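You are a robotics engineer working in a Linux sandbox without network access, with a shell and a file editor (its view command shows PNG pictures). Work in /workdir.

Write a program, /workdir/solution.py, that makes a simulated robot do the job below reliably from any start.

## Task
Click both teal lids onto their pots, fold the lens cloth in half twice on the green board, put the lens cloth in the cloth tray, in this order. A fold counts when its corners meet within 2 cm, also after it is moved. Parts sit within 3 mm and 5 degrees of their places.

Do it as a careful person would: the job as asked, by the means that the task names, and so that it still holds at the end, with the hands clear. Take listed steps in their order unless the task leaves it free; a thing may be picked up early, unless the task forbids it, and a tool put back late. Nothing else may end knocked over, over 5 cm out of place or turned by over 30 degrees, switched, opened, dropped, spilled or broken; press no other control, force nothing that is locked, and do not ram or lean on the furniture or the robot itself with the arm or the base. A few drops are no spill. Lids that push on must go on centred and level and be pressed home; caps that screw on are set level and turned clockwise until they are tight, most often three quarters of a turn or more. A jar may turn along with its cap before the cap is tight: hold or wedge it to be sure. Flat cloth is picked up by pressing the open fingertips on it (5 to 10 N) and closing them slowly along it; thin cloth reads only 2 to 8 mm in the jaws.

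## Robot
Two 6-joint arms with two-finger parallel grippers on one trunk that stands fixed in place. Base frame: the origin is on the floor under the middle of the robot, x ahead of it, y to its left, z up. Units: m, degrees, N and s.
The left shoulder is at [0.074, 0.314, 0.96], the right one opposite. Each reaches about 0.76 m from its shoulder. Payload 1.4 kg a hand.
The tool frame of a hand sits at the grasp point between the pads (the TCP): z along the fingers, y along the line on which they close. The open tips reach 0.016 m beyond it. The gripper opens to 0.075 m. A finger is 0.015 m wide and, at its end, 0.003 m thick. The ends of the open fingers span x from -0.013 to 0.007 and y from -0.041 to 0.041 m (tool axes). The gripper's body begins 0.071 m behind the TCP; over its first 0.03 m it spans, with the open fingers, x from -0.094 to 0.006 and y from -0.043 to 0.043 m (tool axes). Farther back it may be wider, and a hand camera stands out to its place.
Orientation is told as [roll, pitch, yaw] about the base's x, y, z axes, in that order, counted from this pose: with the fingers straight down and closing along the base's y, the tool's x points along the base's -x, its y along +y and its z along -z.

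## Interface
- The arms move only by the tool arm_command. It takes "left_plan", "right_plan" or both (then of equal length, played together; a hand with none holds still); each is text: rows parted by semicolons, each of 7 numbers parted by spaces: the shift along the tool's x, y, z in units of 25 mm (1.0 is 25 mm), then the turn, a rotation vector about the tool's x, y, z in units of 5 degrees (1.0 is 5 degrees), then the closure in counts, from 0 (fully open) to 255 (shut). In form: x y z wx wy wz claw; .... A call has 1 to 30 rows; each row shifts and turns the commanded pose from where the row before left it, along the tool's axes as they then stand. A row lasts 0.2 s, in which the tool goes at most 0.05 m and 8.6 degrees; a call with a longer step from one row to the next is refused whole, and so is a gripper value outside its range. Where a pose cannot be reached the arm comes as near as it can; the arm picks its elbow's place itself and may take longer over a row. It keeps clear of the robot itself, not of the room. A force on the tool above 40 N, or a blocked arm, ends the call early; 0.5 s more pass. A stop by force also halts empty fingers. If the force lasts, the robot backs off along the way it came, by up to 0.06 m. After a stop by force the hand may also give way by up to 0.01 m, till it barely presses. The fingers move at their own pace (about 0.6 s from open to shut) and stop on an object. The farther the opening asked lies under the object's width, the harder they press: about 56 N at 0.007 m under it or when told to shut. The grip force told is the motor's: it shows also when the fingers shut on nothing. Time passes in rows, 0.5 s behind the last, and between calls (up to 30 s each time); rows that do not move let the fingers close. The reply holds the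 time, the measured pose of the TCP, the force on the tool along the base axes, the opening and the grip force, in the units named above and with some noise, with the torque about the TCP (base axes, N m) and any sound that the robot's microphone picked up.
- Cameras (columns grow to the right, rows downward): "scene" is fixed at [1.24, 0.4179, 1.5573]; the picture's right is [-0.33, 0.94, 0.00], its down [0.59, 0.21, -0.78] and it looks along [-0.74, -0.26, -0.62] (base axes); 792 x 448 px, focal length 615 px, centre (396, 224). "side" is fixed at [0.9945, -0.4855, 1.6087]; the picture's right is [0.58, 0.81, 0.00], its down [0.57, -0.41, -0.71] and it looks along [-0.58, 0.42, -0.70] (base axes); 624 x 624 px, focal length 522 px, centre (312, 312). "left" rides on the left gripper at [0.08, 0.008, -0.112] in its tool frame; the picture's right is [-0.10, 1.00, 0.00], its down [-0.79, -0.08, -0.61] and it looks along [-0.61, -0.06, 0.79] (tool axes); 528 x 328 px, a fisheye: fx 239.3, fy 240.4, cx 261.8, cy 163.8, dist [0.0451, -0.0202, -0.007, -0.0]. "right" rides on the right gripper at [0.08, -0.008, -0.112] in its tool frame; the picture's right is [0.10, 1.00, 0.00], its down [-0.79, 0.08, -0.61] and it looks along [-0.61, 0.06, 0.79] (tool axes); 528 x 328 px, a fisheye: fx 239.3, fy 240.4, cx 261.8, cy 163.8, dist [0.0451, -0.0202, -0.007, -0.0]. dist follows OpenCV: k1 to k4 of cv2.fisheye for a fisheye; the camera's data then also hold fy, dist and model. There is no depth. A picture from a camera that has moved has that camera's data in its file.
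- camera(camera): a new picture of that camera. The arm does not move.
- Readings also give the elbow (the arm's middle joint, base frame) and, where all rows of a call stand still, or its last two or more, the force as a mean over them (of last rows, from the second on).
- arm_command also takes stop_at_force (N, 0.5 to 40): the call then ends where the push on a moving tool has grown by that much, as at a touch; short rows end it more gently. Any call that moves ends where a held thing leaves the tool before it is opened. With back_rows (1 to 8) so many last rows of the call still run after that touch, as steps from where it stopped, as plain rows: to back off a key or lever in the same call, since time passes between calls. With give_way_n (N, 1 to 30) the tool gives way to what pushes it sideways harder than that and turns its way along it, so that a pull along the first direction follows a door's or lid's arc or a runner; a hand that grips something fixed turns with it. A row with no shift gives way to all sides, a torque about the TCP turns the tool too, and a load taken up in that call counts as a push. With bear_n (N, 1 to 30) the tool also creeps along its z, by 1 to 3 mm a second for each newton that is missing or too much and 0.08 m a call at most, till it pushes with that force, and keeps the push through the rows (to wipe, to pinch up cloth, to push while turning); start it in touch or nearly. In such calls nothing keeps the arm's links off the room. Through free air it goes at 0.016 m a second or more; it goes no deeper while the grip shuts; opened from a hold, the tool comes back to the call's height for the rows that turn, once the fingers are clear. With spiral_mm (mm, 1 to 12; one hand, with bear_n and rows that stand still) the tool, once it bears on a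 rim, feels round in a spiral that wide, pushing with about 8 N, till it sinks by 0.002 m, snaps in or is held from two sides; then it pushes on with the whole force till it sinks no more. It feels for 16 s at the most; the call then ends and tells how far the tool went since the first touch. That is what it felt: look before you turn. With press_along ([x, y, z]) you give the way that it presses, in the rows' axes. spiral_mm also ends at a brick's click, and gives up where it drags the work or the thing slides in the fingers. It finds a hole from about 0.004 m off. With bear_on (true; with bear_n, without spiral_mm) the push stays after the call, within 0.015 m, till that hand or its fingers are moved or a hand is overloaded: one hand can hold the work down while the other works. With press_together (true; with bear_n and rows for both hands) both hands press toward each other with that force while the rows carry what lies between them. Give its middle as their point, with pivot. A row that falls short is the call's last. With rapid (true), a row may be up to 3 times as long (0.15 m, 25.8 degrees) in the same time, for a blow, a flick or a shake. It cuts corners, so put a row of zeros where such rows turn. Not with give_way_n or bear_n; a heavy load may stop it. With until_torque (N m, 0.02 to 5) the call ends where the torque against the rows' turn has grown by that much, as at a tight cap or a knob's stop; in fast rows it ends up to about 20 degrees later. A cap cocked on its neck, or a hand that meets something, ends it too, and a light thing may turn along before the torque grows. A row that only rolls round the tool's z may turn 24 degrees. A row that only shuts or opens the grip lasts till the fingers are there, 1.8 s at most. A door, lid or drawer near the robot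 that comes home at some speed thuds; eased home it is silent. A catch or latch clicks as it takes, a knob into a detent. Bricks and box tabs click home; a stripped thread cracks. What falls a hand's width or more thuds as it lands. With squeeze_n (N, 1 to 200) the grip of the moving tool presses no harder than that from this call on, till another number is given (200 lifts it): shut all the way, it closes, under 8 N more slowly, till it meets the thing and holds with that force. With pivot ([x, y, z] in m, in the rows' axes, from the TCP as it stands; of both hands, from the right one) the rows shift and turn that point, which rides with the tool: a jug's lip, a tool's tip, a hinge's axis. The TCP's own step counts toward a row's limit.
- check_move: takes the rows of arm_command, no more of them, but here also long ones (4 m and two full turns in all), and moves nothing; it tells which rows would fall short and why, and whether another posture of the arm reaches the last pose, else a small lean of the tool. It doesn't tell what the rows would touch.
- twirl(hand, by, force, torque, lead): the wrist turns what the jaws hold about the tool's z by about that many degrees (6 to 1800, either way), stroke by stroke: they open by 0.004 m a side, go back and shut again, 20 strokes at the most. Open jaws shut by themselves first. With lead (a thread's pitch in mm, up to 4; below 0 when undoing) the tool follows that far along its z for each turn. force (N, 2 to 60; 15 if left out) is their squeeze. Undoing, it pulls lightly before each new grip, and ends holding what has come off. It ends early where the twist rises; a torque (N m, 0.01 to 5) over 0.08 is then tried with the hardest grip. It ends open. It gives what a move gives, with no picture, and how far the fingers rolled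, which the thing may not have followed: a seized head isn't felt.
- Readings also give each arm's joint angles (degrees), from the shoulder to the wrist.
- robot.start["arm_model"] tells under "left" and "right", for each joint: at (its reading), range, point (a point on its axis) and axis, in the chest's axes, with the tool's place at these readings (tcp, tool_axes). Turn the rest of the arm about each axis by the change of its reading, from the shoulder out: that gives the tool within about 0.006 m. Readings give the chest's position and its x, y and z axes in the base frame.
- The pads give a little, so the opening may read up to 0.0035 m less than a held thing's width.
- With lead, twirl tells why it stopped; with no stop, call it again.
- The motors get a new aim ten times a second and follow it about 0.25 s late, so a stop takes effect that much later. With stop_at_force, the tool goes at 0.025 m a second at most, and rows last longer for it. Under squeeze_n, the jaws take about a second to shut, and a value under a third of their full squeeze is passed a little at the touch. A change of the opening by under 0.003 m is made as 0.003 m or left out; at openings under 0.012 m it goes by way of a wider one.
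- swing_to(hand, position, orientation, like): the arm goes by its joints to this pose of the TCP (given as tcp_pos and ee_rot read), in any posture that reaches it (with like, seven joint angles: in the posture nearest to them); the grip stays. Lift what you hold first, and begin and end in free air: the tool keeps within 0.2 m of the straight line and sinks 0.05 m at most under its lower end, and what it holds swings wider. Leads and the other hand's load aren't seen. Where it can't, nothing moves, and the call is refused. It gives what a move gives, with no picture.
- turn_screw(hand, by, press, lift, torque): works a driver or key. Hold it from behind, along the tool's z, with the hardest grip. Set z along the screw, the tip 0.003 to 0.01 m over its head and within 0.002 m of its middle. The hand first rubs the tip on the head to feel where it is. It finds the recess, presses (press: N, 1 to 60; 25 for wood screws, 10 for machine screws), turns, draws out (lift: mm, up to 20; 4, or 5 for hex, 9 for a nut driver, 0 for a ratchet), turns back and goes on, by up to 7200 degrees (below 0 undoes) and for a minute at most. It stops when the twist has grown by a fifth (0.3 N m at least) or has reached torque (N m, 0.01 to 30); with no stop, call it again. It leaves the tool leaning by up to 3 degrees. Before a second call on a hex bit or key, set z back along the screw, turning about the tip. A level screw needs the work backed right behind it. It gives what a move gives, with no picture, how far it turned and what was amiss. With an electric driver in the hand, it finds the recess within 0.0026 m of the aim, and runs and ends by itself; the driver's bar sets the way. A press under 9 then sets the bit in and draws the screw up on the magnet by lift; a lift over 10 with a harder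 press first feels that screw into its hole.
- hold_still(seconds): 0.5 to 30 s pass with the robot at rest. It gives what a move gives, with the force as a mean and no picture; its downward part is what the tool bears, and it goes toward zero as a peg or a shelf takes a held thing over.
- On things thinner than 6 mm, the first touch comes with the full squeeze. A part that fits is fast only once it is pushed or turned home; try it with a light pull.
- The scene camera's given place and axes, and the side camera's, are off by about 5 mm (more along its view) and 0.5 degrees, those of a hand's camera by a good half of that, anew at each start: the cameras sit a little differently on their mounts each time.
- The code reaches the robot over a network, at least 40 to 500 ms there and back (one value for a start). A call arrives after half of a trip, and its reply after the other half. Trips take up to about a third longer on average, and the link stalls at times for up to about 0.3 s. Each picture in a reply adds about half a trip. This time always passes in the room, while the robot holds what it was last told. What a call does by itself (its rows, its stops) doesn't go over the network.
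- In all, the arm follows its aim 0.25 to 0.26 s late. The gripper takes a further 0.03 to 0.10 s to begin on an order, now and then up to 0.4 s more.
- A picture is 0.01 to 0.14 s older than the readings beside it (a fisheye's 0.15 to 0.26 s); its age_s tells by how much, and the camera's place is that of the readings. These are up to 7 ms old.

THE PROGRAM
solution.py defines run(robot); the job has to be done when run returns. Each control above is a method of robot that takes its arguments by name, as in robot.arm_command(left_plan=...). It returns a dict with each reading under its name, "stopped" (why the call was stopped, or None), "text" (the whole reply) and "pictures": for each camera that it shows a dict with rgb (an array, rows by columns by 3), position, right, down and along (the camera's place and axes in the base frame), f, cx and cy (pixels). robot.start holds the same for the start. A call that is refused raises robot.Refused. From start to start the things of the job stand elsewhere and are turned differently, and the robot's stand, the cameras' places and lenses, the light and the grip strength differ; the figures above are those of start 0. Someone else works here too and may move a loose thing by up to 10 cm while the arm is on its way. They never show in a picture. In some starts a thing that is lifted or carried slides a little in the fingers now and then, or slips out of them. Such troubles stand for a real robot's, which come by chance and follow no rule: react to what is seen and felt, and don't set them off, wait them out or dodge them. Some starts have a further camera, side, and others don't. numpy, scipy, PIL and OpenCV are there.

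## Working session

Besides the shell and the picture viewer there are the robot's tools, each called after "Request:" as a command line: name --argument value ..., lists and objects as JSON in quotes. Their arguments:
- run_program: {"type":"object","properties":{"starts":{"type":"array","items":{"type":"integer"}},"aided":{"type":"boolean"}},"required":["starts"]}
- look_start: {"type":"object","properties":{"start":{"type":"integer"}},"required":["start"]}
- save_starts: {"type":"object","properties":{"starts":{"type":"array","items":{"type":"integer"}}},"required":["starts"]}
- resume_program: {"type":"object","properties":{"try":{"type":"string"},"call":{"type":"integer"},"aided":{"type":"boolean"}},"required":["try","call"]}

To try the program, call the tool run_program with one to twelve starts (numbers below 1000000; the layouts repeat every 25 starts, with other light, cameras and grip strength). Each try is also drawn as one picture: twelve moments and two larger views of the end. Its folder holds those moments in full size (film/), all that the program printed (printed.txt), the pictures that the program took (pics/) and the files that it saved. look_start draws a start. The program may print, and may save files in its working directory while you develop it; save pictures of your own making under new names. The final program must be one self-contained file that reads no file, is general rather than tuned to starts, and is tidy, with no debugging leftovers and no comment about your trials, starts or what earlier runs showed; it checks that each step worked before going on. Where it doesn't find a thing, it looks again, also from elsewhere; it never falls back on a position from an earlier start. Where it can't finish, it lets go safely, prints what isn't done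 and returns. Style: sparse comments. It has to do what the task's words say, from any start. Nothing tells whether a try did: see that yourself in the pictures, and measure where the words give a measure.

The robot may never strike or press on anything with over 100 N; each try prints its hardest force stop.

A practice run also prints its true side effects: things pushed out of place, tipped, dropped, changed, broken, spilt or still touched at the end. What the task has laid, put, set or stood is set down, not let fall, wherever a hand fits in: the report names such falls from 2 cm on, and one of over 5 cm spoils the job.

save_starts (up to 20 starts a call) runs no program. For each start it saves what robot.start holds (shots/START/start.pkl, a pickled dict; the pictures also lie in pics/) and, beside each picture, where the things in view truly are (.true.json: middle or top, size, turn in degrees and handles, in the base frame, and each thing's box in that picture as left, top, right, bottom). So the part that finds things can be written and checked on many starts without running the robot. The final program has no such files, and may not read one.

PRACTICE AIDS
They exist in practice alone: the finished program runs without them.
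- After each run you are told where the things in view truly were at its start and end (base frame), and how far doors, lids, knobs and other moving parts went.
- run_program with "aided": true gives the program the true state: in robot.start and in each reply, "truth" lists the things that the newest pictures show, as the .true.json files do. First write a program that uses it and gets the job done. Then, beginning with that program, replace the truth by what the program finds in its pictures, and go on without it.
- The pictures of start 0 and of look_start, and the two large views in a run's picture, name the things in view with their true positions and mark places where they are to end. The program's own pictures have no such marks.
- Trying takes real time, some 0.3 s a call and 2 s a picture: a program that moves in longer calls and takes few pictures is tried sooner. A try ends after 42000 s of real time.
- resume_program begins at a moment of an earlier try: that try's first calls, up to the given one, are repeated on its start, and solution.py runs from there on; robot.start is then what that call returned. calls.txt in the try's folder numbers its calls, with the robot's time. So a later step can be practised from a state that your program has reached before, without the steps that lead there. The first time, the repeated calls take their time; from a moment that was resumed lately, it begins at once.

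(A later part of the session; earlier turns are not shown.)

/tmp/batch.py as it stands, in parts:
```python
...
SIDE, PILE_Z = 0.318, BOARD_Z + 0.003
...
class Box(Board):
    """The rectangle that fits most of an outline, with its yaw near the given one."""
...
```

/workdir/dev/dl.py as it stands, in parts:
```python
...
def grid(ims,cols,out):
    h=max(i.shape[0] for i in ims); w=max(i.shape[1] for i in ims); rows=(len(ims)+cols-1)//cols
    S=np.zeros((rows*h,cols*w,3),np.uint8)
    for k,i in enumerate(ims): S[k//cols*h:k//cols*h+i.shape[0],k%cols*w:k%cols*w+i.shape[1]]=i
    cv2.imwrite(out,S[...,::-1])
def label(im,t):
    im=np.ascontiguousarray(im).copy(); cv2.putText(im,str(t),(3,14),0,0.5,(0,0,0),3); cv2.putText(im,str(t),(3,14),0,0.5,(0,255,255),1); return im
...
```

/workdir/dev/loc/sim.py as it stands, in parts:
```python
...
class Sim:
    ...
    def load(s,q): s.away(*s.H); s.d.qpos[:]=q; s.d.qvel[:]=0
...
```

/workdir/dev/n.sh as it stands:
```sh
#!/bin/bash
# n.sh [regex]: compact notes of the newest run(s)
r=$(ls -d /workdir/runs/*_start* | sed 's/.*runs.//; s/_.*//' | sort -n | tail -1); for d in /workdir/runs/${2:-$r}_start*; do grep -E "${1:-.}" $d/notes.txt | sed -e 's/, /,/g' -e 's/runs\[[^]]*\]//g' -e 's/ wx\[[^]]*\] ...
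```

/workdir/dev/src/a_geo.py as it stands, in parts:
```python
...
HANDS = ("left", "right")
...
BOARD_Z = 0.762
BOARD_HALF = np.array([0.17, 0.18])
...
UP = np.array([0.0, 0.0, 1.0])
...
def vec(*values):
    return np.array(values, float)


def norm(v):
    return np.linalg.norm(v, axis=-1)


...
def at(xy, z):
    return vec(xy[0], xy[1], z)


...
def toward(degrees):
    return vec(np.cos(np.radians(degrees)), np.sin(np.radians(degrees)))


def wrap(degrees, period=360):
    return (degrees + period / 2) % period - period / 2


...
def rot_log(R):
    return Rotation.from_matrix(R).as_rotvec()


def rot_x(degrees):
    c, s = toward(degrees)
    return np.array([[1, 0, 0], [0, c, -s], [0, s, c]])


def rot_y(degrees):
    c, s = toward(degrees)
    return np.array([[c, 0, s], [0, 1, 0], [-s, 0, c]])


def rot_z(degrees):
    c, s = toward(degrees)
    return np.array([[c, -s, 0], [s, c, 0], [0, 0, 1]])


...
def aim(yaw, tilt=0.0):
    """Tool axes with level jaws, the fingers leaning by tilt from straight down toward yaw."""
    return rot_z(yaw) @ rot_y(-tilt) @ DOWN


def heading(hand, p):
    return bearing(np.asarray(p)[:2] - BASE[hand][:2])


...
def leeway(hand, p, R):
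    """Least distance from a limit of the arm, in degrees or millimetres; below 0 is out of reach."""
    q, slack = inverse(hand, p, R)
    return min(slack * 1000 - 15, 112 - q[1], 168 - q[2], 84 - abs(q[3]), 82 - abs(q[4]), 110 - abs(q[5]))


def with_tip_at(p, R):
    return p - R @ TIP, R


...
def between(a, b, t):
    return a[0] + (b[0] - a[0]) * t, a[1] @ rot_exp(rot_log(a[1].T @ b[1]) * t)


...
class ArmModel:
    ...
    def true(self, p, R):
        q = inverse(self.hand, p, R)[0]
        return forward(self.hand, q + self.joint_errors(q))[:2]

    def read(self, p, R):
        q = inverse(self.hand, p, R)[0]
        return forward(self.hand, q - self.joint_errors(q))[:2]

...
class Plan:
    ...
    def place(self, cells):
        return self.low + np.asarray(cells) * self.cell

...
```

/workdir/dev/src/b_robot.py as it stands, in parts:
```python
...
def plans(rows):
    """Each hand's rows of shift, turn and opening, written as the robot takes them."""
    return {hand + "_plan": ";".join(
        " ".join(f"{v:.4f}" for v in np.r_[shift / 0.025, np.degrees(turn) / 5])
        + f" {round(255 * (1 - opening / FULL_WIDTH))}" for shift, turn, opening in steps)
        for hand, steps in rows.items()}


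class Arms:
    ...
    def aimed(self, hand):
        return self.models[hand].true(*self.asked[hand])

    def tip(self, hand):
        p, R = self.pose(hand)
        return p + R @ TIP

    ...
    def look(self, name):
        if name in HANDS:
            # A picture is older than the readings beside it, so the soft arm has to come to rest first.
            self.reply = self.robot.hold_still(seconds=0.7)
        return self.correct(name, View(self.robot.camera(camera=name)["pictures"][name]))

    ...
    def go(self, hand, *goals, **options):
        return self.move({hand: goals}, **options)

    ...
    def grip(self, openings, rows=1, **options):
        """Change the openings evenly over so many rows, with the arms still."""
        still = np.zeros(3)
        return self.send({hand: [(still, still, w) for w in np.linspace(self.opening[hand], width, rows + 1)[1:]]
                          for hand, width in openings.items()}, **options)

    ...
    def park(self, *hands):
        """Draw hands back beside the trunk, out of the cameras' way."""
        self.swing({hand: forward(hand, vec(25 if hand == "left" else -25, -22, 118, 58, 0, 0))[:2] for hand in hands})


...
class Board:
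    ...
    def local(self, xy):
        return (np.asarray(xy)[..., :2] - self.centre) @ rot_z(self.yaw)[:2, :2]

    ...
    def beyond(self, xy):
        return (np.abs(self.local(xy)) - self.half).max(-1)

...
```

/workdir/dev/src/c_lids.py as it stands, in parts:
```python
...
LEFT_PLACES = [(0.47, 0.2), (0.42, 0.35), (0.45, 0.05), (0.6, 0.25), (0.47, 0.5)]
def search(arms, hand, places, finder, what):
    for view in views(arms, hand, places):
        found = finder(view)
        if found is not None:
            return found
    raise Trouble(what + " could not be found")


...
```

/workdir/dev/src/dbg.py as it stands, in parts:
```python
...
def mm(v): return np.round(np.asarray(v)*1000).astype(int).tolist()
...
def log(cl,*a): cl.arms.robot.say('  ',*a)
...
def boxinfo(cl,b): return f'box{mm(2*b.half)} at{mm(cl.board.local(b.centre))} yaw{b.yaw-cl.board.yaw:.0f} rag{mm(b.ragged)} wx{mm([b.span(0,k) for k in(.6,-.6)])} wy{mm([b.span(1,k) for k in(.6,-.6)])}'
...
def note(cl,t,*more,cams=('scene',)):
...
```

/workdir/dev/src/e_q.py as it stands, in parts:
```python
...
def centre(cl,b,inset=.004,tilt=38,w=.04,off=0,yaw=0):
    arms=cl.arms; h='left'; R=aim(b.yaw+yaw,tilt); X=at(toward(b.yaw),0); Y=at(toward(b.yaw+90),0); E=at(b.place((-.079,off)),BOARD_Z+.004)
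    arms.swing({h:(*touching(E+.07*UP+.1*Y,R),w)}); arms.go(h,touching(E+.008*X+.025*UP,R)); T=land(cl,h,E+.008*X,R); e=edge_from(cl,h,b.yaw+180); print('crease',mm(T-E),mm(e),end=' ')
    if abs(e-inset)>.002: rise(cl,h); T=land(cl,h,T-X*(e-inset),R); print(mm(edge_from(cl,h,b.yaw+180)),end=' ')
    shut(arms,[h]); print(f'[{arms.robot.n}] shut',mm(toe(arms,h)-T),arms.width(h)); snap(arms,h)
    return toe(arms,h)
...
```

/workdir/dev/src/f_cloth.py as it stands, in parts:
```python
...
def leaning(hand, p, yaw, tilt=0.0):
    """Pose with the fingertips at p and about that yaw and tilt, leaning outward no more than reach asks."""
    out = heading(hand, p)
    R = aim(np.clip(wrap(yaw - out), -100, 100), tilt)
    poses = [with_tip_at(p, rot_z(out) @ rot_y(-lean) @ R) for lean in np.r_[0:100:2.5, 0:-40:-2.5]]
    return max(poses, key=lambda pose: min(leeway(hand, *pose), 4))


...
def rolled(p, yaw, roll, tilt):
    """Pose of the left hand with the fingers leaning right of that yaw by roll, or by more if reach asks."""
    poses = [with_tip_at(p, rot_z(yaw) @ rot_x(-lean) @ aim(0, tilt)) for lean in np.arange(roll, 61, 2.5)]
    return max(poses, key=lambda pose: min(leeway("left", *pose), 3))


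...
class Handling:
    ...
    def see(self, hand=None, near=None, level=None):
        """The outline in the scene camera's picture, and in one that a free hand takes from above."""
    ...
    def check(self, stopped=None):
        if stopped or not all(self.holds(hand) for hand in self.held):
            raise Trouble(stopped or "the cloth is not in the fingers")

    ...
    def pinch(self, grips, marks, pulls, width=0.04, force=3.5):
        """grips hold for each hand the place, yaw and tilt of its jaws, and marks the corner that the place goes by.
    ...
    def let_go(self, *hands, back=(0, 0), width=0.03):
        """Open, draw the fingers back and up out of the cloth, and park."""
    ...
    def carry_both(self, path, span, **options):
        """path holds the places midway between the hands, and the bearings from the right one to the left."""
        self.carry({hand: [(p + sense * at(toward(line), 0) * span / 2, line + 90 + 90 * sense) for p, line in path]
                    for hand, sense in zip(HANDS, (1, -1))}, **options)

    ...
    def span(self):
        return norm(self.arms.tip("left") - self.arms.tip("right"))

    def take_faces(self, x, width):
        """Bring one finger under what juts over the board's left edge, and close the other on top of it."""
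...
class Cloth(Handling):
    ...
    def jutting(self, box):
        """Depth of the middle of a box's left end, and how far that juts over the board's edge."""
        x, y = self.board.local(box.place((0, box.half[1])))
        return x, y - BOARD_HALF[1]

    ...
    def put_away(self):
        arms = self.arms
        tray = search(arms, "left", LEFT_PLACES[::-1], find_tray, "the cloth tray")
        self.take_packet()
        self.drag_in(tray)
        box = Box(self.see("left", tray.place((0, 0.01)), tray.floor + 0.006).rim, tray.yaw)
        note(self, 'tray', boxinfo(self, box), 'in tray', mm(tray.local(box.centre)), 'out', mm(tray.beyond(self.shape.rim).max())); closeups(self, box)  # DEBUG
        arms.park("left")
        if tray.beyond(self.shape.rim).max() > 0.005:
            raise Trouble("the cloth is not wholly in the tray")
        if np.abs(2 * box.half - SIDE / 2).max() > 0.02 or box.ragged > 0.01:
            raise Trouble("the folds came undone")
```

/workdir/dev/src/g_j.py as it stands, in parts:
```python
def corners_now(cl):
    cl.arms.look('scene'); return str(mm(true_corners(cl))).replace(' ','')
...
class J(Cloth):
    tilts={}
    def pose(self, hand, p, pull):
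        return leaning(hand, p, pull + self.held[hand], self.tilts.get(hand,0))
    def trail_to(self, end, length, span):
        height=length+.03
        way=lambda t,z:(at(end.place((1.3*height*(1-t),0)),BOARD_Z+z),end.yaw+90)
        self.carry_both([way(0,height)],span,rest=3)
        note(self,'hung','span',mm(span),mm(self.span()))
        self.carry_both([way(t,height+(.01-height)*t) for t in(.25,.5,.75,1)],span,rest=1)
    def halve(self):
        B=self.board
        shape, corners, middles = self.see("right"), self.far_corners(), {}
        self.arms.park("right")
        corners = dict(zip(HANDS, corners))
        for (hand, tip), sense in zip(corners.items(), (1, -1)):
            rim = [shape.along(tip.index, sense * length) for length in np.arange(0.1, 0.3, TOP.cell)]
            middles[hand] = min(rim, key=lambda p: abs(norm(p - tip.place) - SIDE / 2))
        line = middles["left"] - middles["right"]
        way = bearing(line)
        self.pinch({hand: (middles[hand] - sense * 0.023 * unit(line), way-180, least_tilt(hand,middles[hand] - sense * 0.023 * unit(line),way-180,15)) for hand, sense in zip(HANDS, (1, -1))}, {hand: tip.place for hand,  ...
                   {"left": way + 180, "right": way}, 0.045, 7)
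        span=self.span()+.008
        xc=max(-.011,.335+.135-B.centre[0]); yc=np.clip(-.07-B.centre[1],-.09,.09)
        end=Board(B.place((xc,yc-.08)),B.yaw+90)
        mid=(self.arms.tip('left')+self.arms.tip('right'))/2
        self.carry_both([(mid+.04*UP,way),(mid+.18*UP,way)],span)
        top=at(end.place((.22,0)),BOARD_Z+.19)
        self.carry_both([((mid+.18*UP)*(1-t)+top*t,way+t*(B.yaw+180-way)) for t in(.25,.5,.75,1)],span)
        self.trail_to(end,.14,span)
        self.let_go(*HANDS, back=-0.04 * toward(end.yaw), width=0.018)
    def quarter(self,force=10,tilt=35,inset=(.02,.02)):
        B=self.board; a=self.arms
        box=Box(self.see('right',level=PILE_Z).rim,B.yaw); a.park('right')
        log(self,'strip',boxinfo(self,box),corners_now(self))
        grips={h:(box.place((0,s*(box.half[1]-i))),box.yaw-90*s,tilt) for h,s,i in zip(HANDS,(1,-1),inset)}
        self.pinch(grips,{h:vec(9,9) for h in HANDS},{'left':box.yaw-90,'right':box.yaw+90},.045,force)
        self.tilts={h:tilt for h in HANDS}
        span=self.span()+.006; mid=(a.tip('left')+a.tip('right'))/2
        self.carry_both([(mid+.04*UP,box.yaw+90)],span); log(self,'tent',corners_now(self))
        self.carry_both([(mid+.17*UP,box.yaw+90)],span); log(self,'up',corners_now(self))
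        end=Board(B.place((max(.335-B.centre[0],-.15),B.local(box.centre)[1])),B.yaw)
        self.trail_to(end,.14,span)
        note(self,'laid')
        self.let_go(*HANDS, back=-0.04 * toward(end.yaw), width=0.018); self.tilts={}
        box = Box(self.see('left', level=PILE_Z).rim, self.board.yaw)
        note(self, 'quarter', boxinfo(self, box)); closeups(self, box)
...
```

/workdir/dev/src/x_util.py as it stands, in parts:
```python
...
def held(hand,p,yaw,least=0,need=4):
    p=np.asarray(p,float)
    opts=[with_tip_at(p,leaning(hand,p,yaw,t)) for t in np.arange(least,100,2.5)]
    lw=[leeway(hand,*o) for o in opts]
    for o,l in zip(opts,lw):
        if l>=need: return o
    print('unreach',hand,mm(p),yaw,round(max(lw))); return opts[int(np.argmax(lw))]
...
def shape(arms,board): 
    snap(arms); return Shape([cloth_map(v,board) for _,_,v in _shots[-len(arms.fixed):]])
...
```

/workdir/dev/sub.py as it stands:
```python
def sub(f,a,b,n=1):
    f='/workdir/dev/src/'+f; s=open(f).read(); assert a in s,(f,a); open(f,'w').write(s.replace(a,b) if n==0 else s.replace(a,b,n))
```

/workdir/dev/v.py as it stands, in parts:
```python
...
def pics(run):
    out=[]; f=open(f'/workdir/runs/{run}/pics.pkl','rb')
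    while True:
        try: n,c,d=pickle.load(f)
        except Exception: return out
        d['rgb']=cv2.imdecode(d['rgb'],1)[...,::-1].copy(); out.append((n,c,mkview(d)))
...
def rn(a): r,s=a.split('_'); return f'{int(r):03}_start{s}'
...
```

Request:
resume_program --try "154_start8" --call 251 --aided true

```text
start 8: the program ran to its end; ended at 394 s after 28 calls; force stops 0; side effects: optics cloth is still touched; picture: runs/159_start8/film.png
truly, at the start (base frame, m): lens pad holder middle [0.548, 0.194, 0.774], turned -89.0 degrees; teal lid middle [0.439, 0.269, 0.756], turned -108.0 degrees; teal lid middle [0.451, 0.156, 0.756], turned -110.0 degrees; lens cloth middle [0.478, -0.4, 0.774], its own corners [[0.576, -0.399, 0.757], [0.509, -0.465, 0.751], [0.507, -0.44, 0.76], [0.416, -0.283, 0.751]], 27% lying open; green board top [0.514, -0.088, 0.762], turned -92.0 degrees; cloth tray top [0.478, 0.444, 0.754], turned -87.0 degrees; cloth tray middle [0.478, 0.444, 0.76], turned -87.0 degrees; green board middle [0.514, -0.088, 0.756], turned -92.0 degrees
truly, at the end (base frame, m): lens pad holder middle [0.547, 0.194, 0.774], turned -90.0 degrees; teal lid middle [0.547, 0.234, 0.797], turned -111.0 degrees; teal lid middle [0.547, 0.154, 0.797], turned -166.0 degrees; lens cloth middle [0.504, -0.13, 0.799], its own corners [[0.415, -0.063, 0.764], [0.39, -0.058, 0.763], [0.622, -0.069, 0.763], [0.594, -0.078, 0.768]], 29% lying open; green board top [0.514, -0.088, 0.762], turned -92.0 degrees; cloth tray top [0.478, 0.444, 0.754], turned -87.0 degrees; green board middle [0.514, -0.088, 0.756], turned -92.0 degrees; relay middle [0.649, -0.396, 0.765], turned -82.0 degrees; relay middle [0.685, -0.391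, 0.765], turned -82.0 degrees; terminal block middle [0.657, -0.438, 0.76], turned -82.0 degrees; water bottle middle [0.798, -0.312, 0.864], turned -125.0 degrees; open parts tray middle [0.675, -0.435, 0.767], turned -82.0 degrees; terminal block middle [0.689, -0.433, 0.76], turned -82.0 degrees; bottle cap middle [0.798, -0.312, 0.971], turned -125.0 degrees; capacitor middle [0.664, -0.479, 0.77], turned -82.0 degrees; cordless keyboard middle [0.845, -0.075, 0.764], turned -92.0 degrees
```

```bash
cd /workdir/dev; for r in 158 159; do C=200 ./n.sh . $r; done; python3 - <<'EOF'
import os,sys; sys.argv=['x']
exec(open('/workdir/dev/v.py').read().split("if __name__")[0])
ims=[]
for r in('158_start8','159_start8'):
    for n,c,v in [p for p in pics(r) if p[1]=='left'][-3:]: ims.append(label(v.rgb[:230].copy(),f'{r} {n}'))
grid(ims,3,'/workdir/dev/s1.png')
EOF
```

```text
[7] [[-161,77,2],[-169,83,1],[146,76,1],[150,76,2]]
[21] 0.04 [[-144,45,2],[-164,50,1],[136,48,1],[125,43,4]]
[25] 0.07 [[-133,36,2],[-155,40,1],[127,38,1],[115,33,4]]
[29] 0.1 [[-116,21,2],[-138,25,1],[98,22,1],[85,17,5]]
[7] [[-161,77,2],[-169,83,1],[146,76,1],[150,76,2]]
[20] 0.04 [[-137,50,2],[-160,53,1],[136,57,1],[117,46,3]]
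[24] 0.07 [[-119,38,2],[-145,42,1],[122,45,1],[99,37,6]]
[28] 0.1 [[-100,21,2],[-125,25,1],[107,23,1],[80,13,6]]
```

View /workdir/dev/s1.png

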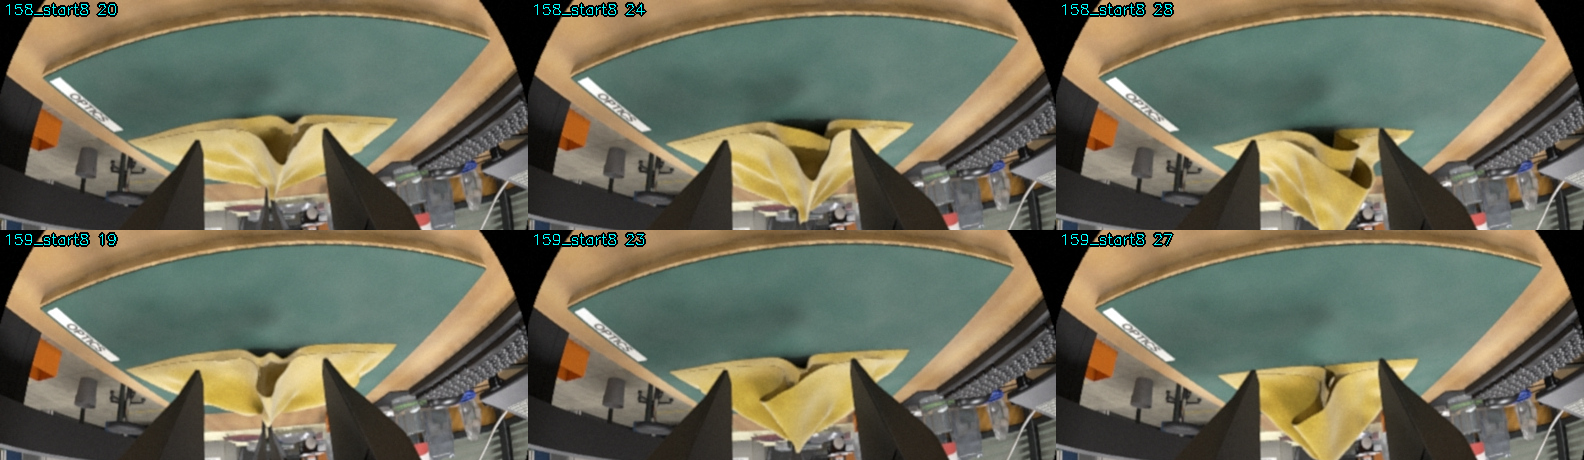

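```bash
cd /workdir/dev; cat > t61.py <<'EOF'
import sys,pickle,glob,json
exec(open('/workdir/dev/src/a_geo.py').read()+open('/workdir/dev/src/b_robot.py').read())
for k in range(25):
    T={}
    for f in glob.glob(f'/workdir/shots/{k}/pics/*.true.json'):
        d=json.load(open(f)); d=d if isinstance(d,list) else d.get('things',d)
        for t in d:
            if 'centre' in t: T[t['name']]=t
    b,h=T['green board'],T['lens pad holder']; key=[x for x in b if 'turn' in x or 'yaw' in x][0]
    B=Board(b['centre'][:2],wrap(b[key],90)); c=B.local(h['centre'][:2]); a=wrap(h[key]-B.yaw,180)
    P=c+np.array([[sx*.07,sy*.03] for sx in(1,-1) for sy in(1,-1)])@rot_z(a)[:2,:2].T
    print(k,np.round(B.centre,2),'holder',np.round(c*1000).astype(int),round(a),'minx',round(P[:,0].min()*1000),'miny',round(P[:,1].min()*1000),'at x',round(P[P[:,1].argmin(),0]*1000))
EOF
python3 t61.py
```

```text
0 [ 0.49 -0.01] holder [ 50 288] -87 minx 16 miny 216 at x 24
1 [ 0.52 -0.06] holder [ 42 264] 8 minx -32 miny 224 at x -23
2 [0.54 0.05] holder [ 35 257] 6 minx -37 miny 220 at x -31
3 [ 0.46 -0.08] holder [ 31 288] 81 minx -10 miny 214 at x 50
4 [ 0.47 -0.1 ] holder [ 74 309] -74 minx 26 miny 233 at x 64
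5 [ 0.45 -0.08] holder [ 52 299] 78 minx 8 miny 224 at x 67
6 [ 0.5  -0.12] holder [ 68 282] 49 minx -1 miny 209 at x 45
7 [ 0.57 -0.14] holder [  9 306] -86 minx -26 miny 234 at x -16
8 [ 0.51 -0.09] holder [ 24 283] -87 minx -9 miny 212 at x -2
9 [ 0.52 -0.13] holder [ 18 281] -89 minx -13 miny 211 at x -11
10 [0.5  0.04] holder [ 18 283] -90 minx -12 miny 213 at x 48
11 [ 0.5  -0.16] holder [ 53 313] 30 minx -23 miny 252 at x 7
12 [ 0.51 -0.07] holder [  4 301] -71 minx -47 miny 225 at x -1
13 [ 0.52 -0.16] holder [ 28 305] 20 minx -48 miny 253 at x -28
14 [ 0.47 -0.08] holder [ 57 318] 84 minx 20 miny 245 at x 80
15 [ 0.56 -0.12] holder [ 64 300] 56 minx 0 miny 225 at x 50
16 [ 0.47 -0.12] holder [ 42 287] 56 minx -22 miny 213 at x 28
17 [ 0.57 -0.2 ] holder [ 14 343] 12 minx -61 miny 299 at x -48
18 [ 0.5  -0.02] holder [ 16 277] -85 minx -20 miny 205 at x -8
19 [ 0.46 -0.13] holder [ 14 308] 89 minx -18 miny 237 at x 42
20 [ 0.52 -0.06] holder [  8 305] -85 minx -28 miny 233 at x -15
21 [ 0.55 -0.18] holder [ 31 285] -81 minx -9 miny 211 at x 12
22 [ 0.49 -0.14] holder [ 80 319] -70 minx 27 miny 243 at x 75
23 [ 0.45 -0.14] holder [ 47 303] 89 minx 16 miny 232 at x 76
24 [ 0.53 -0.18] holder [ 44 277] 37 minx -30 miny 211 at x 6
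```

```bash
cd /workdir/dev; python3 - <<'EOF'
from sub import sub
sub('g_j.py',"abs(norm(p - tip.place) - SIDE / 2))","abs(norm(p - tip.place) - SIDE / 2 + self.off))")
sub('g_j.py',"    tilts={}\n","    tilts={}; off=.004\n")
sub('g_j.py',"        self.pinch(grips,{h:vec(9,9) for h in HANDS},{'left':box.yaw-90,'right':box.yaw+90},.045,force)\n","        self.footing=lambda shape,xy,*k: xy\n        self.pinch(grips,{h:vec(9,9) for h in HANDS},{'left':box.yaw-90,'right':box.yaw+90},.045,force); a.look('left')\n")
sub('g_j.py',"log(self,'tent',corners_now(self))","a.look('left'); log(self,'tent',corners_now(self))")
sub('g_j.py',"        span=self.span()+.008\n","        span=self.span()+.008; self.tilts={'left':25}\n")
sub('g_j.py',"        self.let_go(*HANDS, back=-0.04 * toward(end.yaw), width=0.018)\n    def q","        self.let_go(*HANDS, back=-0.04 * toward(end.yaw), width=0.018); self.tilts={}\n    def q")
EOF
./x 'cl=J(arms,board); reheld(cl); guarded(lambda:(cl.halve(),cl.quarter(7,35,(.003,.015))))' g_j.py
```

```text
built
```

Request:
resume_program --try "149_start8" --call 211 --aided true

```text
start 8: the program ran to its end; ended at 410 s after 75 calls; force stops 0; side effects: none; picture: runs/160_start8/film.png
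truly, at the start (base frame, m): lens pad holder middle [0.548, 0.194, 0.774], turned -89.0 degrees; teal lid middle [0.439, 0.269, 0.756], turned -108.0 degrees; teal lid middle [0.451, 0.156, 0.756], turned -110.0 degrees; lens cloth middle [0.478, -0.4, 0.774], its own corners [[0.576, -0.399, 0.757], [0.509, -0.465, 0.751], [0.507, -0.44, 0.76], [0.416, -0.283, 0.751]], 27% lying open; green board top [0.514, -0.088, 0.762], turned -92.0 degrees; cloth tray top [0.478, 0.444, 0.754], turned -87.0 degrees; cloth tray middle [0.478, 0.444, 0.76], turned -87.0 degrees; green board middle [0.514, -0.088, 0.756], turned -92.0 degrees
truly, at the end (base frame, m): lens pad holder middle [0.547, 0.194, 0.774], turned -90.0 degrees; teal lid middle [0.547, 0.234, 0.797], turned -111.0 degrees; teal lid middle [0.547, 0.154, 0.797], turned -166.0 degrees; lens cloth middle [0.447, -0.082, 0.764], its own corners [[0.521, -0.014, 0.763], [0.53, -0.011, 0.763], [0.528, -0.016, 0.764], [0.527, -0.017, 0.766]], 27% lying open; green board top [0.514, -0.088, 0.762], turned -92.0 degrees; cloth tray top [0.478, 0.444, 0.754], turned -87.0 degrees; green board middle [0.514, -0.088, 0.756], turned -92.0 degrees; relay middle [0.649, -0.396, 0.765], turned -82.0 degrees; relay middle [0.685, -0.391, 0.765], turned -82.0 degrees; antistatic bag middle [0.38, -0.66, 0.761], turned -100.0 degrees; terminal block middle [0.657, -0.438, 0.76], turned -82.0 degrees; open parts tray middle [0.675, -0.435, 0.767], turned -82.0 degrees; terminal block middle [0.689, -0.433, 0.76], turned -82.0 degrees; water bottle middle [0.798, -0.312, 0.864], turned -125.0 degrees; capacitor middle [0.664, -0.479, 0.77], turned -82.0 degrees; cordless keyboard middle [0.845, -0.075, 0.764], turned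 -92.0 degrees
```

```bash
cd /workdir/dev; C=200 ./n.sh; cat > last.py <<'EOF'
import os,sys,glob; A=sys.argv[1:]; sys.argv=['x']
exec(open('/workdir/dev/v.py').read().split("if __name__")[0])
# last.py cams count [runs]: the last pictures of these cameras
runs=[rn(a) for a in A[2:]] or [sorted(os.listdir('/workdir/runs'))[-1]]; ims=[]; S=int(os.environ.get('S',528))
for r in runs:
    for n,c,v in [p for p in pics(r) if p[1] in A[0].split(',')][-int(A[1]):]: ims.append(label(cv2.resize(v.rgb,(S,S*328//528),interpolation=cv2.INTER_AREA),f'{r} {n}'))
grid(ims,min(len(ims),1600//S),'/workdir/dev/s1.png')
EOF
python3 last.py left 6
```

```text
[6] flat area 0.99 across 319 tip[120,144] a98  c0:4 tip[123,-175] a79  c3:7 [[120,141],[-185,153],[-172,-154],[121,-168]] open 0.95 top 19
[22] pinch l yaw -91 tilt 15.0 shift [-2,-3] off [0,1,5] w 0.0019
[22] pinch r yaw -91 tilt 15.0 shift [0,5] off [-2,1,4] w 0.0022
[26] hung span 266 265 [[-155,158],[-160,156],[151,139],[153,171]] open 0.1 top 190 l:w0.0019 r:w0.0022
[29] STOP out of reach in row 2 (row 2: the arm would meet the other arm; short by 0.013 m and 2.0 d [0.0179,0.0179]
[30] STOP out of reach in row 1 (row 1: the arm would meet the other arm; short by 0.024 m and 2.0 d [0.0451,0.0448]
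[31] STOP out of reach in row 2 (row 2: the arm would meet the other arm; short by 0.022 m and 2.0 d [0.0451,0.0448]
[39] strip box[320,160] at[-10,6] yaw-0 rag3 [[-162,79,2],[-167,86,1],[148,82,1],[150,82,3]]
[51] pinch l yaw -92 tilt 35 shift [0,0] off [-13,0,4] w 0.0019
[51] pinch r yaw 88 tilt 35 shift [0,0] off [1,0,5] w 0.0032
[57] tent [[-124,85,2],[-128,94,1],[121,89,1],[120,85,4]]
[59] up [[-13,76,42],[-9,85,38],[7,74,38],[24,77,44]]
[61] hung span 131 128 [[67,79],[75,86],[84,76],[109,76]] open 0.08 top 188 l:w0.0019 r:w0.0016
[63] laid GAP 13 rel[[-8,-2],[2,1],[3,0],[4,0]] open 0.25 top 27 l:w0.0019 r:w0.0016
[71] quarter box[165,163] at[-72,1] yaw-3 rag2 GAP 9 rel[[-6,0],[3,4],[2,-1],[1,-2]] open 0.27 top 10
[75] closeup
```

View /workdir/dev/s1.png

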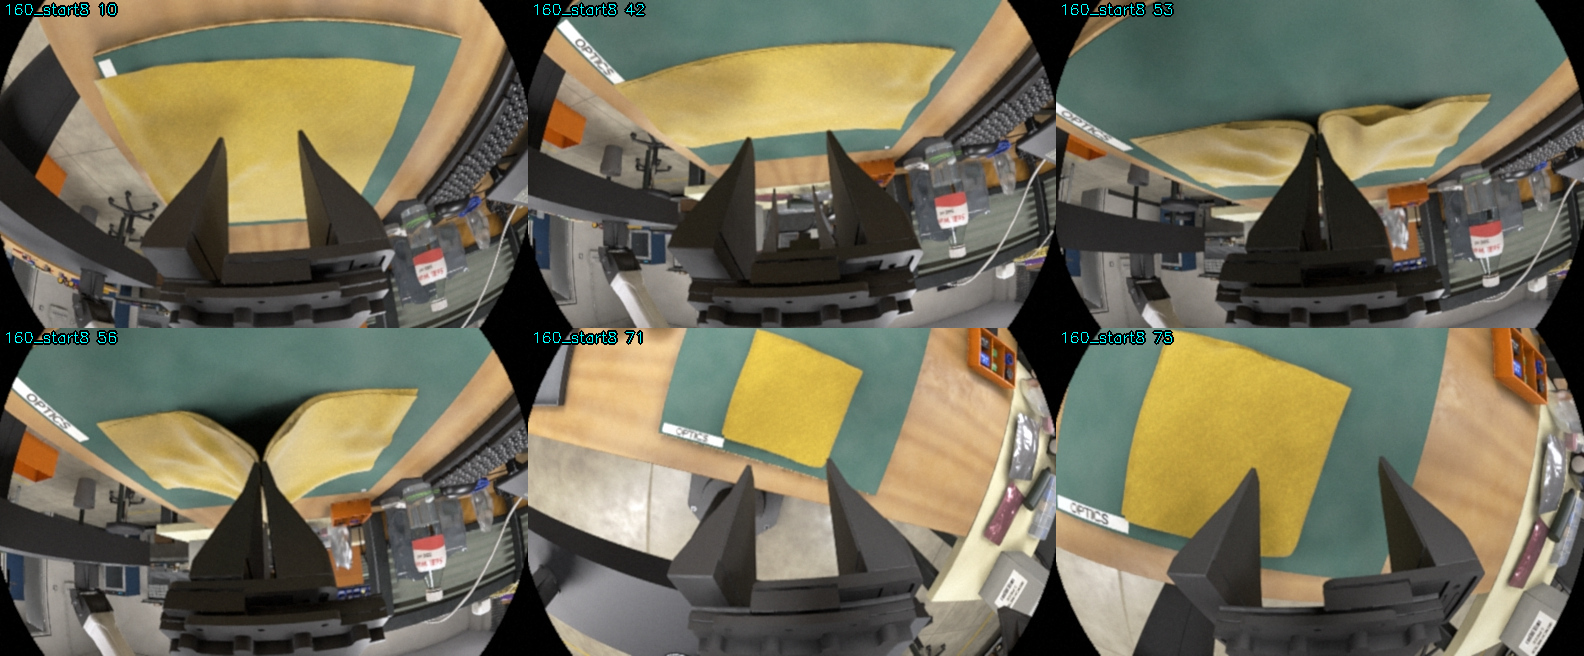

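```bash
cd /workdir/dev; cat >> src/g_j.py <<'EOF'
def lay2(cl):
    a=cl.arms; B=cl.board; cl.held={'left':0.,'right':0.}; cl.tilts={'left':25,'right':40}
    span=cl.span()+.003; x=max(-.13,.385-B.centre[0])+.16; y=BOARD_HALF[1]+cl.OVERHANG-.007-span/2
    end=Board(B.place((x,y)),B.yaw+180); height=.17
    way=lambda t,z:(at(end.place((1.2*height*(1-t),0)),BOARD_Z+z),B.yaw+90)
    cl.carry_both([way(0,height+.02),way(0,height)],span,rest=3)
    cl.carry_both([way(t,height+(.01-height)*t) for t in(.25,.5,.75,1)],span,rest=1)
    note(cl,'laid')
    cl.let_go(*HANDS, back=0.03 * toward(B.yaw), width=0.018); cl.tilts={}
    box = Box(cl.see('left', level=PILE_Z).rim, B.yaw); note(cl, 'quarter', boxinfo(cl, box),'jut',mm(cl.jutting(box)[1]))
def khang(cl,inset=.02,start=.085):
    a=cl.arms; B=cl.board; h='left'
    tray = search(a, "left", LEFT_PLACES[::-1], find_tray, "the cloth tray")
    box = Box(cl.see('left', level=PILE_Z).rim, B.yaw)
    cl.take_faces(B.local(box.place(box.half*(-1,1)))[0]+inset,.045)
    K=a.tip(h); C=at(box.place(box.half*(1,-1)),BOARD_Z); L=norm((K-C)[:2]); R0=rolled(K,B.yaw,cl.ROLL,cl.TILT)[1]
    def path(K,C,yaw,ts):
        R0=rolled(K,yaw,cl.ROLL,cl.TILT)[1]; R1=aim(yaw+45)
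        return [with_tip_at(K+(C-K)*t*vec(1,1,0)+UP*(L-.005)*z,between((K,R0),(K,R1),r)[1]) for t,z,r in ts]
    ts=((.1,.2,.2),(.3,.45,.5),(.55,.7,.75),(.8,.92,.95),(.95,1.1,1),(1,1.35,1))
    cl.check(a.go(h,*path(K,C,B.yaw,ts),step=.02,rest=1)); note(cl,'hang',mm(L),cams=('scene',h))
    K=at(tray.place((-.062,.066)),tray.floor+.015); C=at(tray.place((start,-start)),tray.floor)
    P=path(K,C,tray.yaw,((1,1.35,1),(1,1.02,1),(.85,.9,.95),(.6,.7,.75),(.35,.45,.5),(.15,.2,.2),(0,0,0)))
    cl.check(a.go(h,P[0],step=.03,rest=4)); note(cl,'hang',cams=('scene',h))
    cl.check(a.go(h,*P[1:4],step=.02,rest=1)); note(cl,'hang',cams=('scene',h))
    cl.check(a.go(h,*P[4:],step=.02,rest=1)); note(cl,'laid',cams=('scene',h))
    a.grip({h:.02},3); del cl.held[h]; p,R=a.aimed(h)
    a.go(h,(p-.03*R[:,2],R),(p-.04*R[:,2]+.06*UP,R,.05),step=.012)
    box=Box(cl.see("left",tray.place((0,0.01)),tray.floor+0.006).rim,tray.yaw)
    note(cl,'tray',boxinfo(cl,box),'in tray',mm(tray.local(box.centre)),'out',mm(tray.beyond(cl.shape.rim).max()))
EOF
./x 'cl=J(arms,board); reheld(cl); guarded(lambda:(lay2(cl),khang(cl)))' g_j.py
```

```text
built
```

Request:
resume_program --try "160_start8" --call 270 --aided true

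```text
start 8: the program ran to its end; ended at 447 s after 39 calls; force stops 0; side effects: optics cloth is still touched; picture: runs/161_start8/film.png
truly, at the start (base frame, m): lens pad holder middle [0.548, 0.194, 0.774], turned -89.0 degrees; teal lid middle [0.439, 0.269, 0.756], turned -108.0 degrees; teal lid middle [0.451, 0.156, 0.756], turned -110.0 degrees; lens cloth middle [0.478, -0.4, 0.774], its own corners [[0.576, -0.399, 0.757], [0.509, -0.465, 0.751], [0.507, -0.44, 0.76], [0.416, -0.283, 0.751]], 27% lying open; green board top [0.514, -0.088, 0.762], turned -92.0 degrees; cloth tray top [0.478, 0.444, 0.754], turned -87.0 degrees; cloth tray middle [0.478, 0.444, 0.76], turned -87.0 degrees; green board middle [0.514, -0.088, 0.756], turned -92.0 degrees
truly, at the end (base frame, m): lens pad holder middle [0.547, 0.194, 0.774], turned -90.0 degrees; teal lid middle [0.547, 0.234, 0.797], turned -111.0 degrees; teal lid middle [0.547, 0.154, 0.797], turned -166.0 degrees; lens cloth middle [0.461, 0.005, 0.833], its own corners [[0.452, 0.011, 0.936], [0.455, 0.015, 0.941], [0.455, 0.015, 0.932], [0.454, 0.014, 0.928]], 11% lying open; green board top [0.514, -0.088, 0.762], turned -92.0 degrees; cloth tray top [0.478, 0.444, 0.754], turned -87.0 degrees; green board middle [0.514, -0.088, 0.756], turned -92.0 degrees; antistatic bag middle [0.38, -0.66, 0.761], turned -100.0 degrees; antistatic bag middle [0.55, -0.635, 0.77], turned -78.0 degrees; cordless keyboard middle [0.845, -0.075, 0.764], turned -92.0 degrees; relay middle [0.649, -0.396, 0.765], turned -82.0 degrees; terminal block middle [0.657, -0.438, 0.76], turned -82.0 degrees
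```

```bash
cd /workdir/dev; C=200 ./n.sh; S=400 python3 last.py left,scene 16
```

```text
[4] laid GAP 12 rel[[-4,-5],[-5,4],[4,1],[5,0]] open 0.23 top 29 l:w0.0019 r:w0.0016
[12] quarter box[156,158] at[-31,117] yaw-5 rag3 jut 16 GAP 10 rel[[-4,-5],[-4,4],[3,1],[4,0]] open 0.25 top 21
[26] STOP stopped in row 4 (left hand): the force on the tool changed by as much as was asked; the c [0.0451]
[34] faces z 6 [0,-1,0] w 0.0029
[37] STOP out of reach in row 17 (row 17: joint 4 at its end (1 is at the shoulder); short by 0.006  [0.0029]
[38] STOP out of reach in row 1 (row 1: joint 4 at its end (1 is at the shoulder); short by 0.029 m  [0.0029]
[39] STOP out of reach in row 1 (row 1: joint 4 at its end (1 is at the shoulder); short by 0.028 m  [0.0029]
[0] CRASH d); reheld(cl); guarded(lambda:(lay2(cl),khang(cl))) |                                                                                                           ~~~~~^^^^ |   File "solution.
```

View /workdir/dev/s1.png

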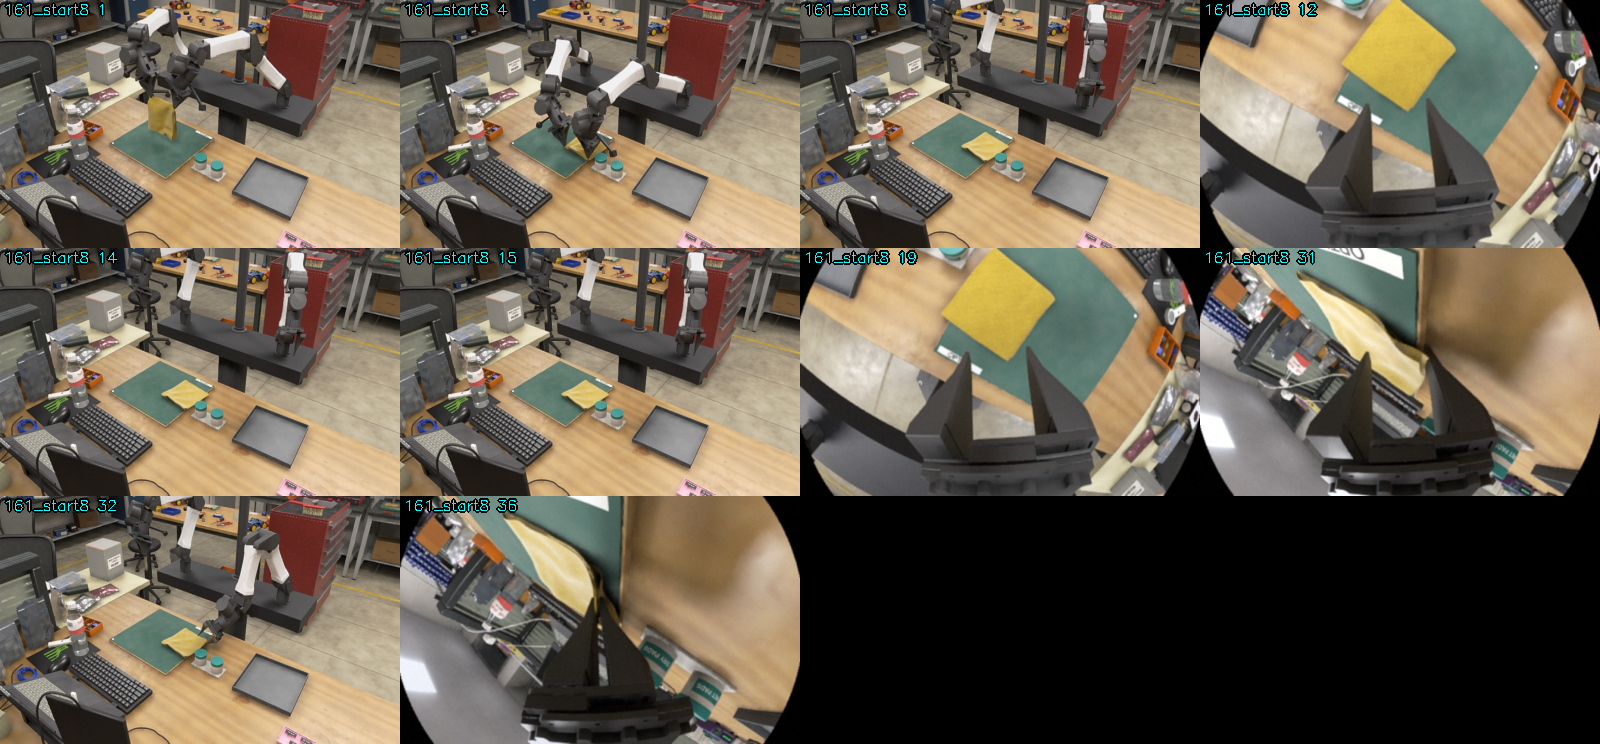

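```bash
cd /workdir/dev; python3 - <<'EOF'
from sub import sub
sub('g_j.py',"""        R0=rolled(K,yaw,cl.ROLL,cl.TILT)[1]; R1=aim(yaw+45)
        return [with_tip_at(K+(C-K)*t*vec(1,1,0)+UP*(L-.005)*z,between((K,R0),(K,R1),r)[1]) for t,z,r in ts]
""","""        R0=rolled(K,yaw,cl.ROLL,cl.TILT)[1]; P=[(K+(C-K)*t*vec(1,1,0)+UP*(L-.005)*z,r) for t,z,r in ts]
        return [with_tip_at(p,between((K,R0),(K,leaning(h,p,yaw+45)[1]),r)[1]) for p,r in P]
""")
EOF
./x 'cl=J(arms,board); reheld(cl); guarded(lambda:khang(cl))' g_j.py
```

```text
built
```

Request:
resume_program --try "161_start8" --call 282 --aided true

```text
start 8: the program ran to its end; ended at 472 s after 49 calls; force stops 0; side effects: none; picture: runs/162_start8/film.png
truly, at the start (base frame, m): lens pad holder middle [0.548, 0.194, 0.774], turned -89.0 degrees; teal lid middle [0.439, 0.269, 0.756], turned -108.0 degrees; teal lid middle [0.451, 0.156, 0.756], turned -110.0 degrees; lens cloth middle [0.478, -0.4, 0.774], its own corners [[0.576, -0.399, 0.757], [0.509, -0.465, 0.751], [0.507, -0.44, 0.76], [0.416, -0.283, 0.751]], 27% lying open; green board top [0.514, -0.088, 0.762], turned -92.0 degrees; cloth tray top [0.478, 0.444, 0.754], turned -87.0 degrees; cloth tray middle [0.478, 0.444, 0.76], turned -87.0 degrees; green board middle [0.514, -0.088, 0.756], turned -92.0 degrees
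truly, at the end (base frame, m): lens pad holder middle [0.547, 0.194, 0.774], turned -90.0 degrees; teal lid middle [0.547, 0.234, 0.797], turned -111.0 degrees; teal lid middle [0.547, 0.154, 0.797], turned -166.0 degrees; lens cloth middle [0.466, 0.452, 0.756], its own corners [[0.397, 0.526, 0.758], [0.395, 0.533, 0.757], [0.401, 0.531, 0.756], [0.402, 0.527, 0.755]], 26% lying open; green board top [0.514, -0.088, 0.762], turned -92.0 degrees; cloth tray top [0.477, 0.444, 0.754], turned -87.0 degrees; cloth tray middle [0.477, 0.444, 0.76], turned -87.0 degrees; memory chip middle [0.654, 0.594, 0.757], turned -90.0 degrees; chip tray middle [0.67, 0.62, 0.753], turned -90.0 degrees; antistatic bag middle [0.38, -0.66, 0.761], turned -100.0 degrees; microchip middle [0.654, 0.646, 0.757], turned -90.0 degrees; memory chip middle [0.686, 0.62, 0.757], turned -90.0 degrees; antistatic bag middle [0.55, -0.635, 0.77], turned -78.0 degrees; power resistor middle [0.63, 0.755, 0.758], turned -84.0 degrees; relay middle [0.649, -0.396, 0.765], turned -82.0 degrees; terminal block middle [0.657, -0.438, 0.76], turned -82.0 degrees
```

```bash
cd /workdir/dev; C=200 ./n.sh; S=400 python3 last.py left,scene 12
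```

```text
[16] STOP stopped in row 4 (left hand): the force on the tool changed by as much as was asked; the c [0.0451]
[24] faces z 6 [0,0,-1] w 0.0029
[30] hang 177 GAP 16 rel[[-2,-2,2],[-3,3,6],[2,2,-1],[3,-4,-7]] open 0.1 top 261 l:w0.0029
[34] hang GAP 16 rel[[-2,-3,1],[-3,1,7],[2,3,0],[2,0,-8]] open 0.09 top 265 l:w0.0029
[38] hang GAP 15 rel[[-2,-3,1],[0,1,7],[2,3,-1],[1,-1,-8]] open 0.13 top 148 l:w0.0029
[42] laid GAP 16 rel[[-4,-1],[-4,4],[3,1],[4,-4]] open 0.25 top 28 l:w0.0029
[49] tray box[171,154] at[-65,542] yaw-1 rag5 in tray [-6,9] out -16 GAP 9 rel[[-2,-3],[-4,4],[2,2],[3,-2]] open 0.26 top 4
```

View /workdir/dev/s1.png

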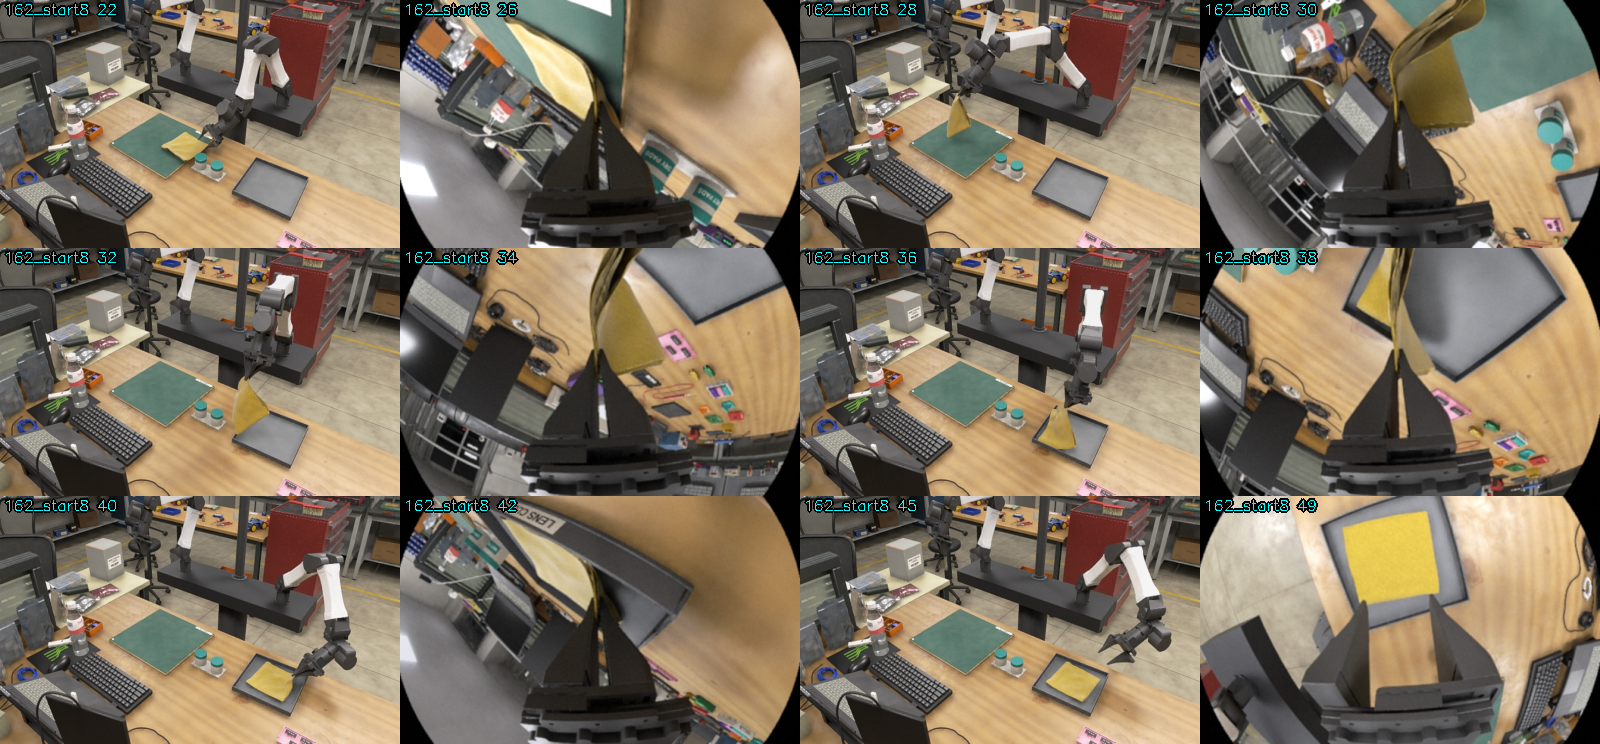

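```bash
cd /workdir/dev; cat >> src/g_j.py <<'EOF'
def probe(cl):
    a=cl.arms; a.park(*HANDS)
    for xn,span,z in ((.335,.27,.772),(.38,.27,.772),(.41,.245,.772),(.41,.245,.84)):
      for yaw in (0,12):
        out=[]
        for tilt,roll in ((10,0),(25,0),(38,0),(25,15),(25,30)):
            ys=np.arange(.0,-.3,-.015); rows={}
            for h in HANDS:
                now=a.asked[h]; rows[h]=[]
                for y in ys:
                    p=vec(xn,y,z)+(h=='right')*span*at(toward(yaw),0)
                    if h=='left':
                        R=rot_z(yaw)@rot_x(-roll)@aim(0,tilt); o=heading(h,p)
                        P=max([with_tip_at(p,rot_z(o)@rot_y(-l)@rot_z(-o)@R) for l in np.r_[0:60:2.5]],key=lambda q:min(leeway(h,*q),4))
                    else: P=leaning(h,p,yaw)
                    P=a.models[h].read(*P); rows[h].append((now[1].T@(P[0]-now[0]),rot_log(now[1].T@P[1]),0.)); now=P
            r=a.robot.check_move(**plans(rows)); t=str([v for k,v in r.items() if k not in('text','truth')])
            m=re.search(r'row (\d+)[^;]*?would meet (the other arm|\w+ \w+)',t)
            out.append((tilt,roll,(round(ys[int(m[1])-1]*1000),m[2][-3:]) if m else None))
        log(cl,xn,z,yaw,out)
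    log(cl,t[:600])
EOF
./x 'cl=J(arms,board); guarded(lambda:probe(cl))' g_j.py
```

```text
built
```

Request:
resume_program --try "149_start8" --call 211

```text
start 8: the program ran to its end; ended at 308 s after 41 calls; force stops 0; side effects: none; picture: runs/163_start8/film.png
truly, at the start (base frame, m): lens pad holder middle [0.548, 0.194, 0.774], turned -89.0 degrees; teal lid middle [0.439, 0.269, 0.756], turned -108.0 degrees; teal lid middle [0.451, 0.156, 0.756], turned -110.0 degrees; lens cloth middle [0.478, -0.4, 0.774], its own corners [[0.576, -0.399, 0.757], [0.509, -0.465, 0.751], [0.507, -0.44, 0.76], [0.416, -0.283, 0.751]], 27% lying open; green board top [0.514, -0.088, 0.762], turned -92.0 degrees; cloth tray top [0.478, 0.444, 0.754], turned -87.0 degrees; cloth tray middle [0.478, 0.444, 0.76], turned -87.0 degrees; green board middle [0.514, -0.088, 0.756], turned -92.0 degrees
truly, at the end (base frame, m): lens pad holder middle [0.547, 0.194, 0.774], turned -90.0 degrees; teal lid middle [0.547, 0.234, 0.797], turned -111.0 degrees; teal lid middle [0.547, 0.154, 0.797], turned -166.0 degrees; lens cloth middle [0.483, -0.091, 0.763], its own corners [[0.639, 0.048, 0.763], [0.335, 0.072, 0.755], [0.336, -0.235, 0.781], [0.629, -0.26, 0.763]], 95% lying open; green board top [0.514, -0.088, 0.762], turned -92.0 degrees; cloth tray top [0.478, 0.444, 0.754], turned -87.0 degrees; cloth tray middle [0.478, 0.444, 0.76], turned -87.0 degrees; antistatic bag middle [0.38, -0.66, 0.761], turned -100.0 degrees; antistatic bag middle [0.55, -0.635, 0.77], turned -78.0 degrees; relay middle [0.649, -0.396, 0.765], turned -82.0 degrees; terminal block middle [0.657, -0.438, 0.76], turned -82.0 degrees
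```

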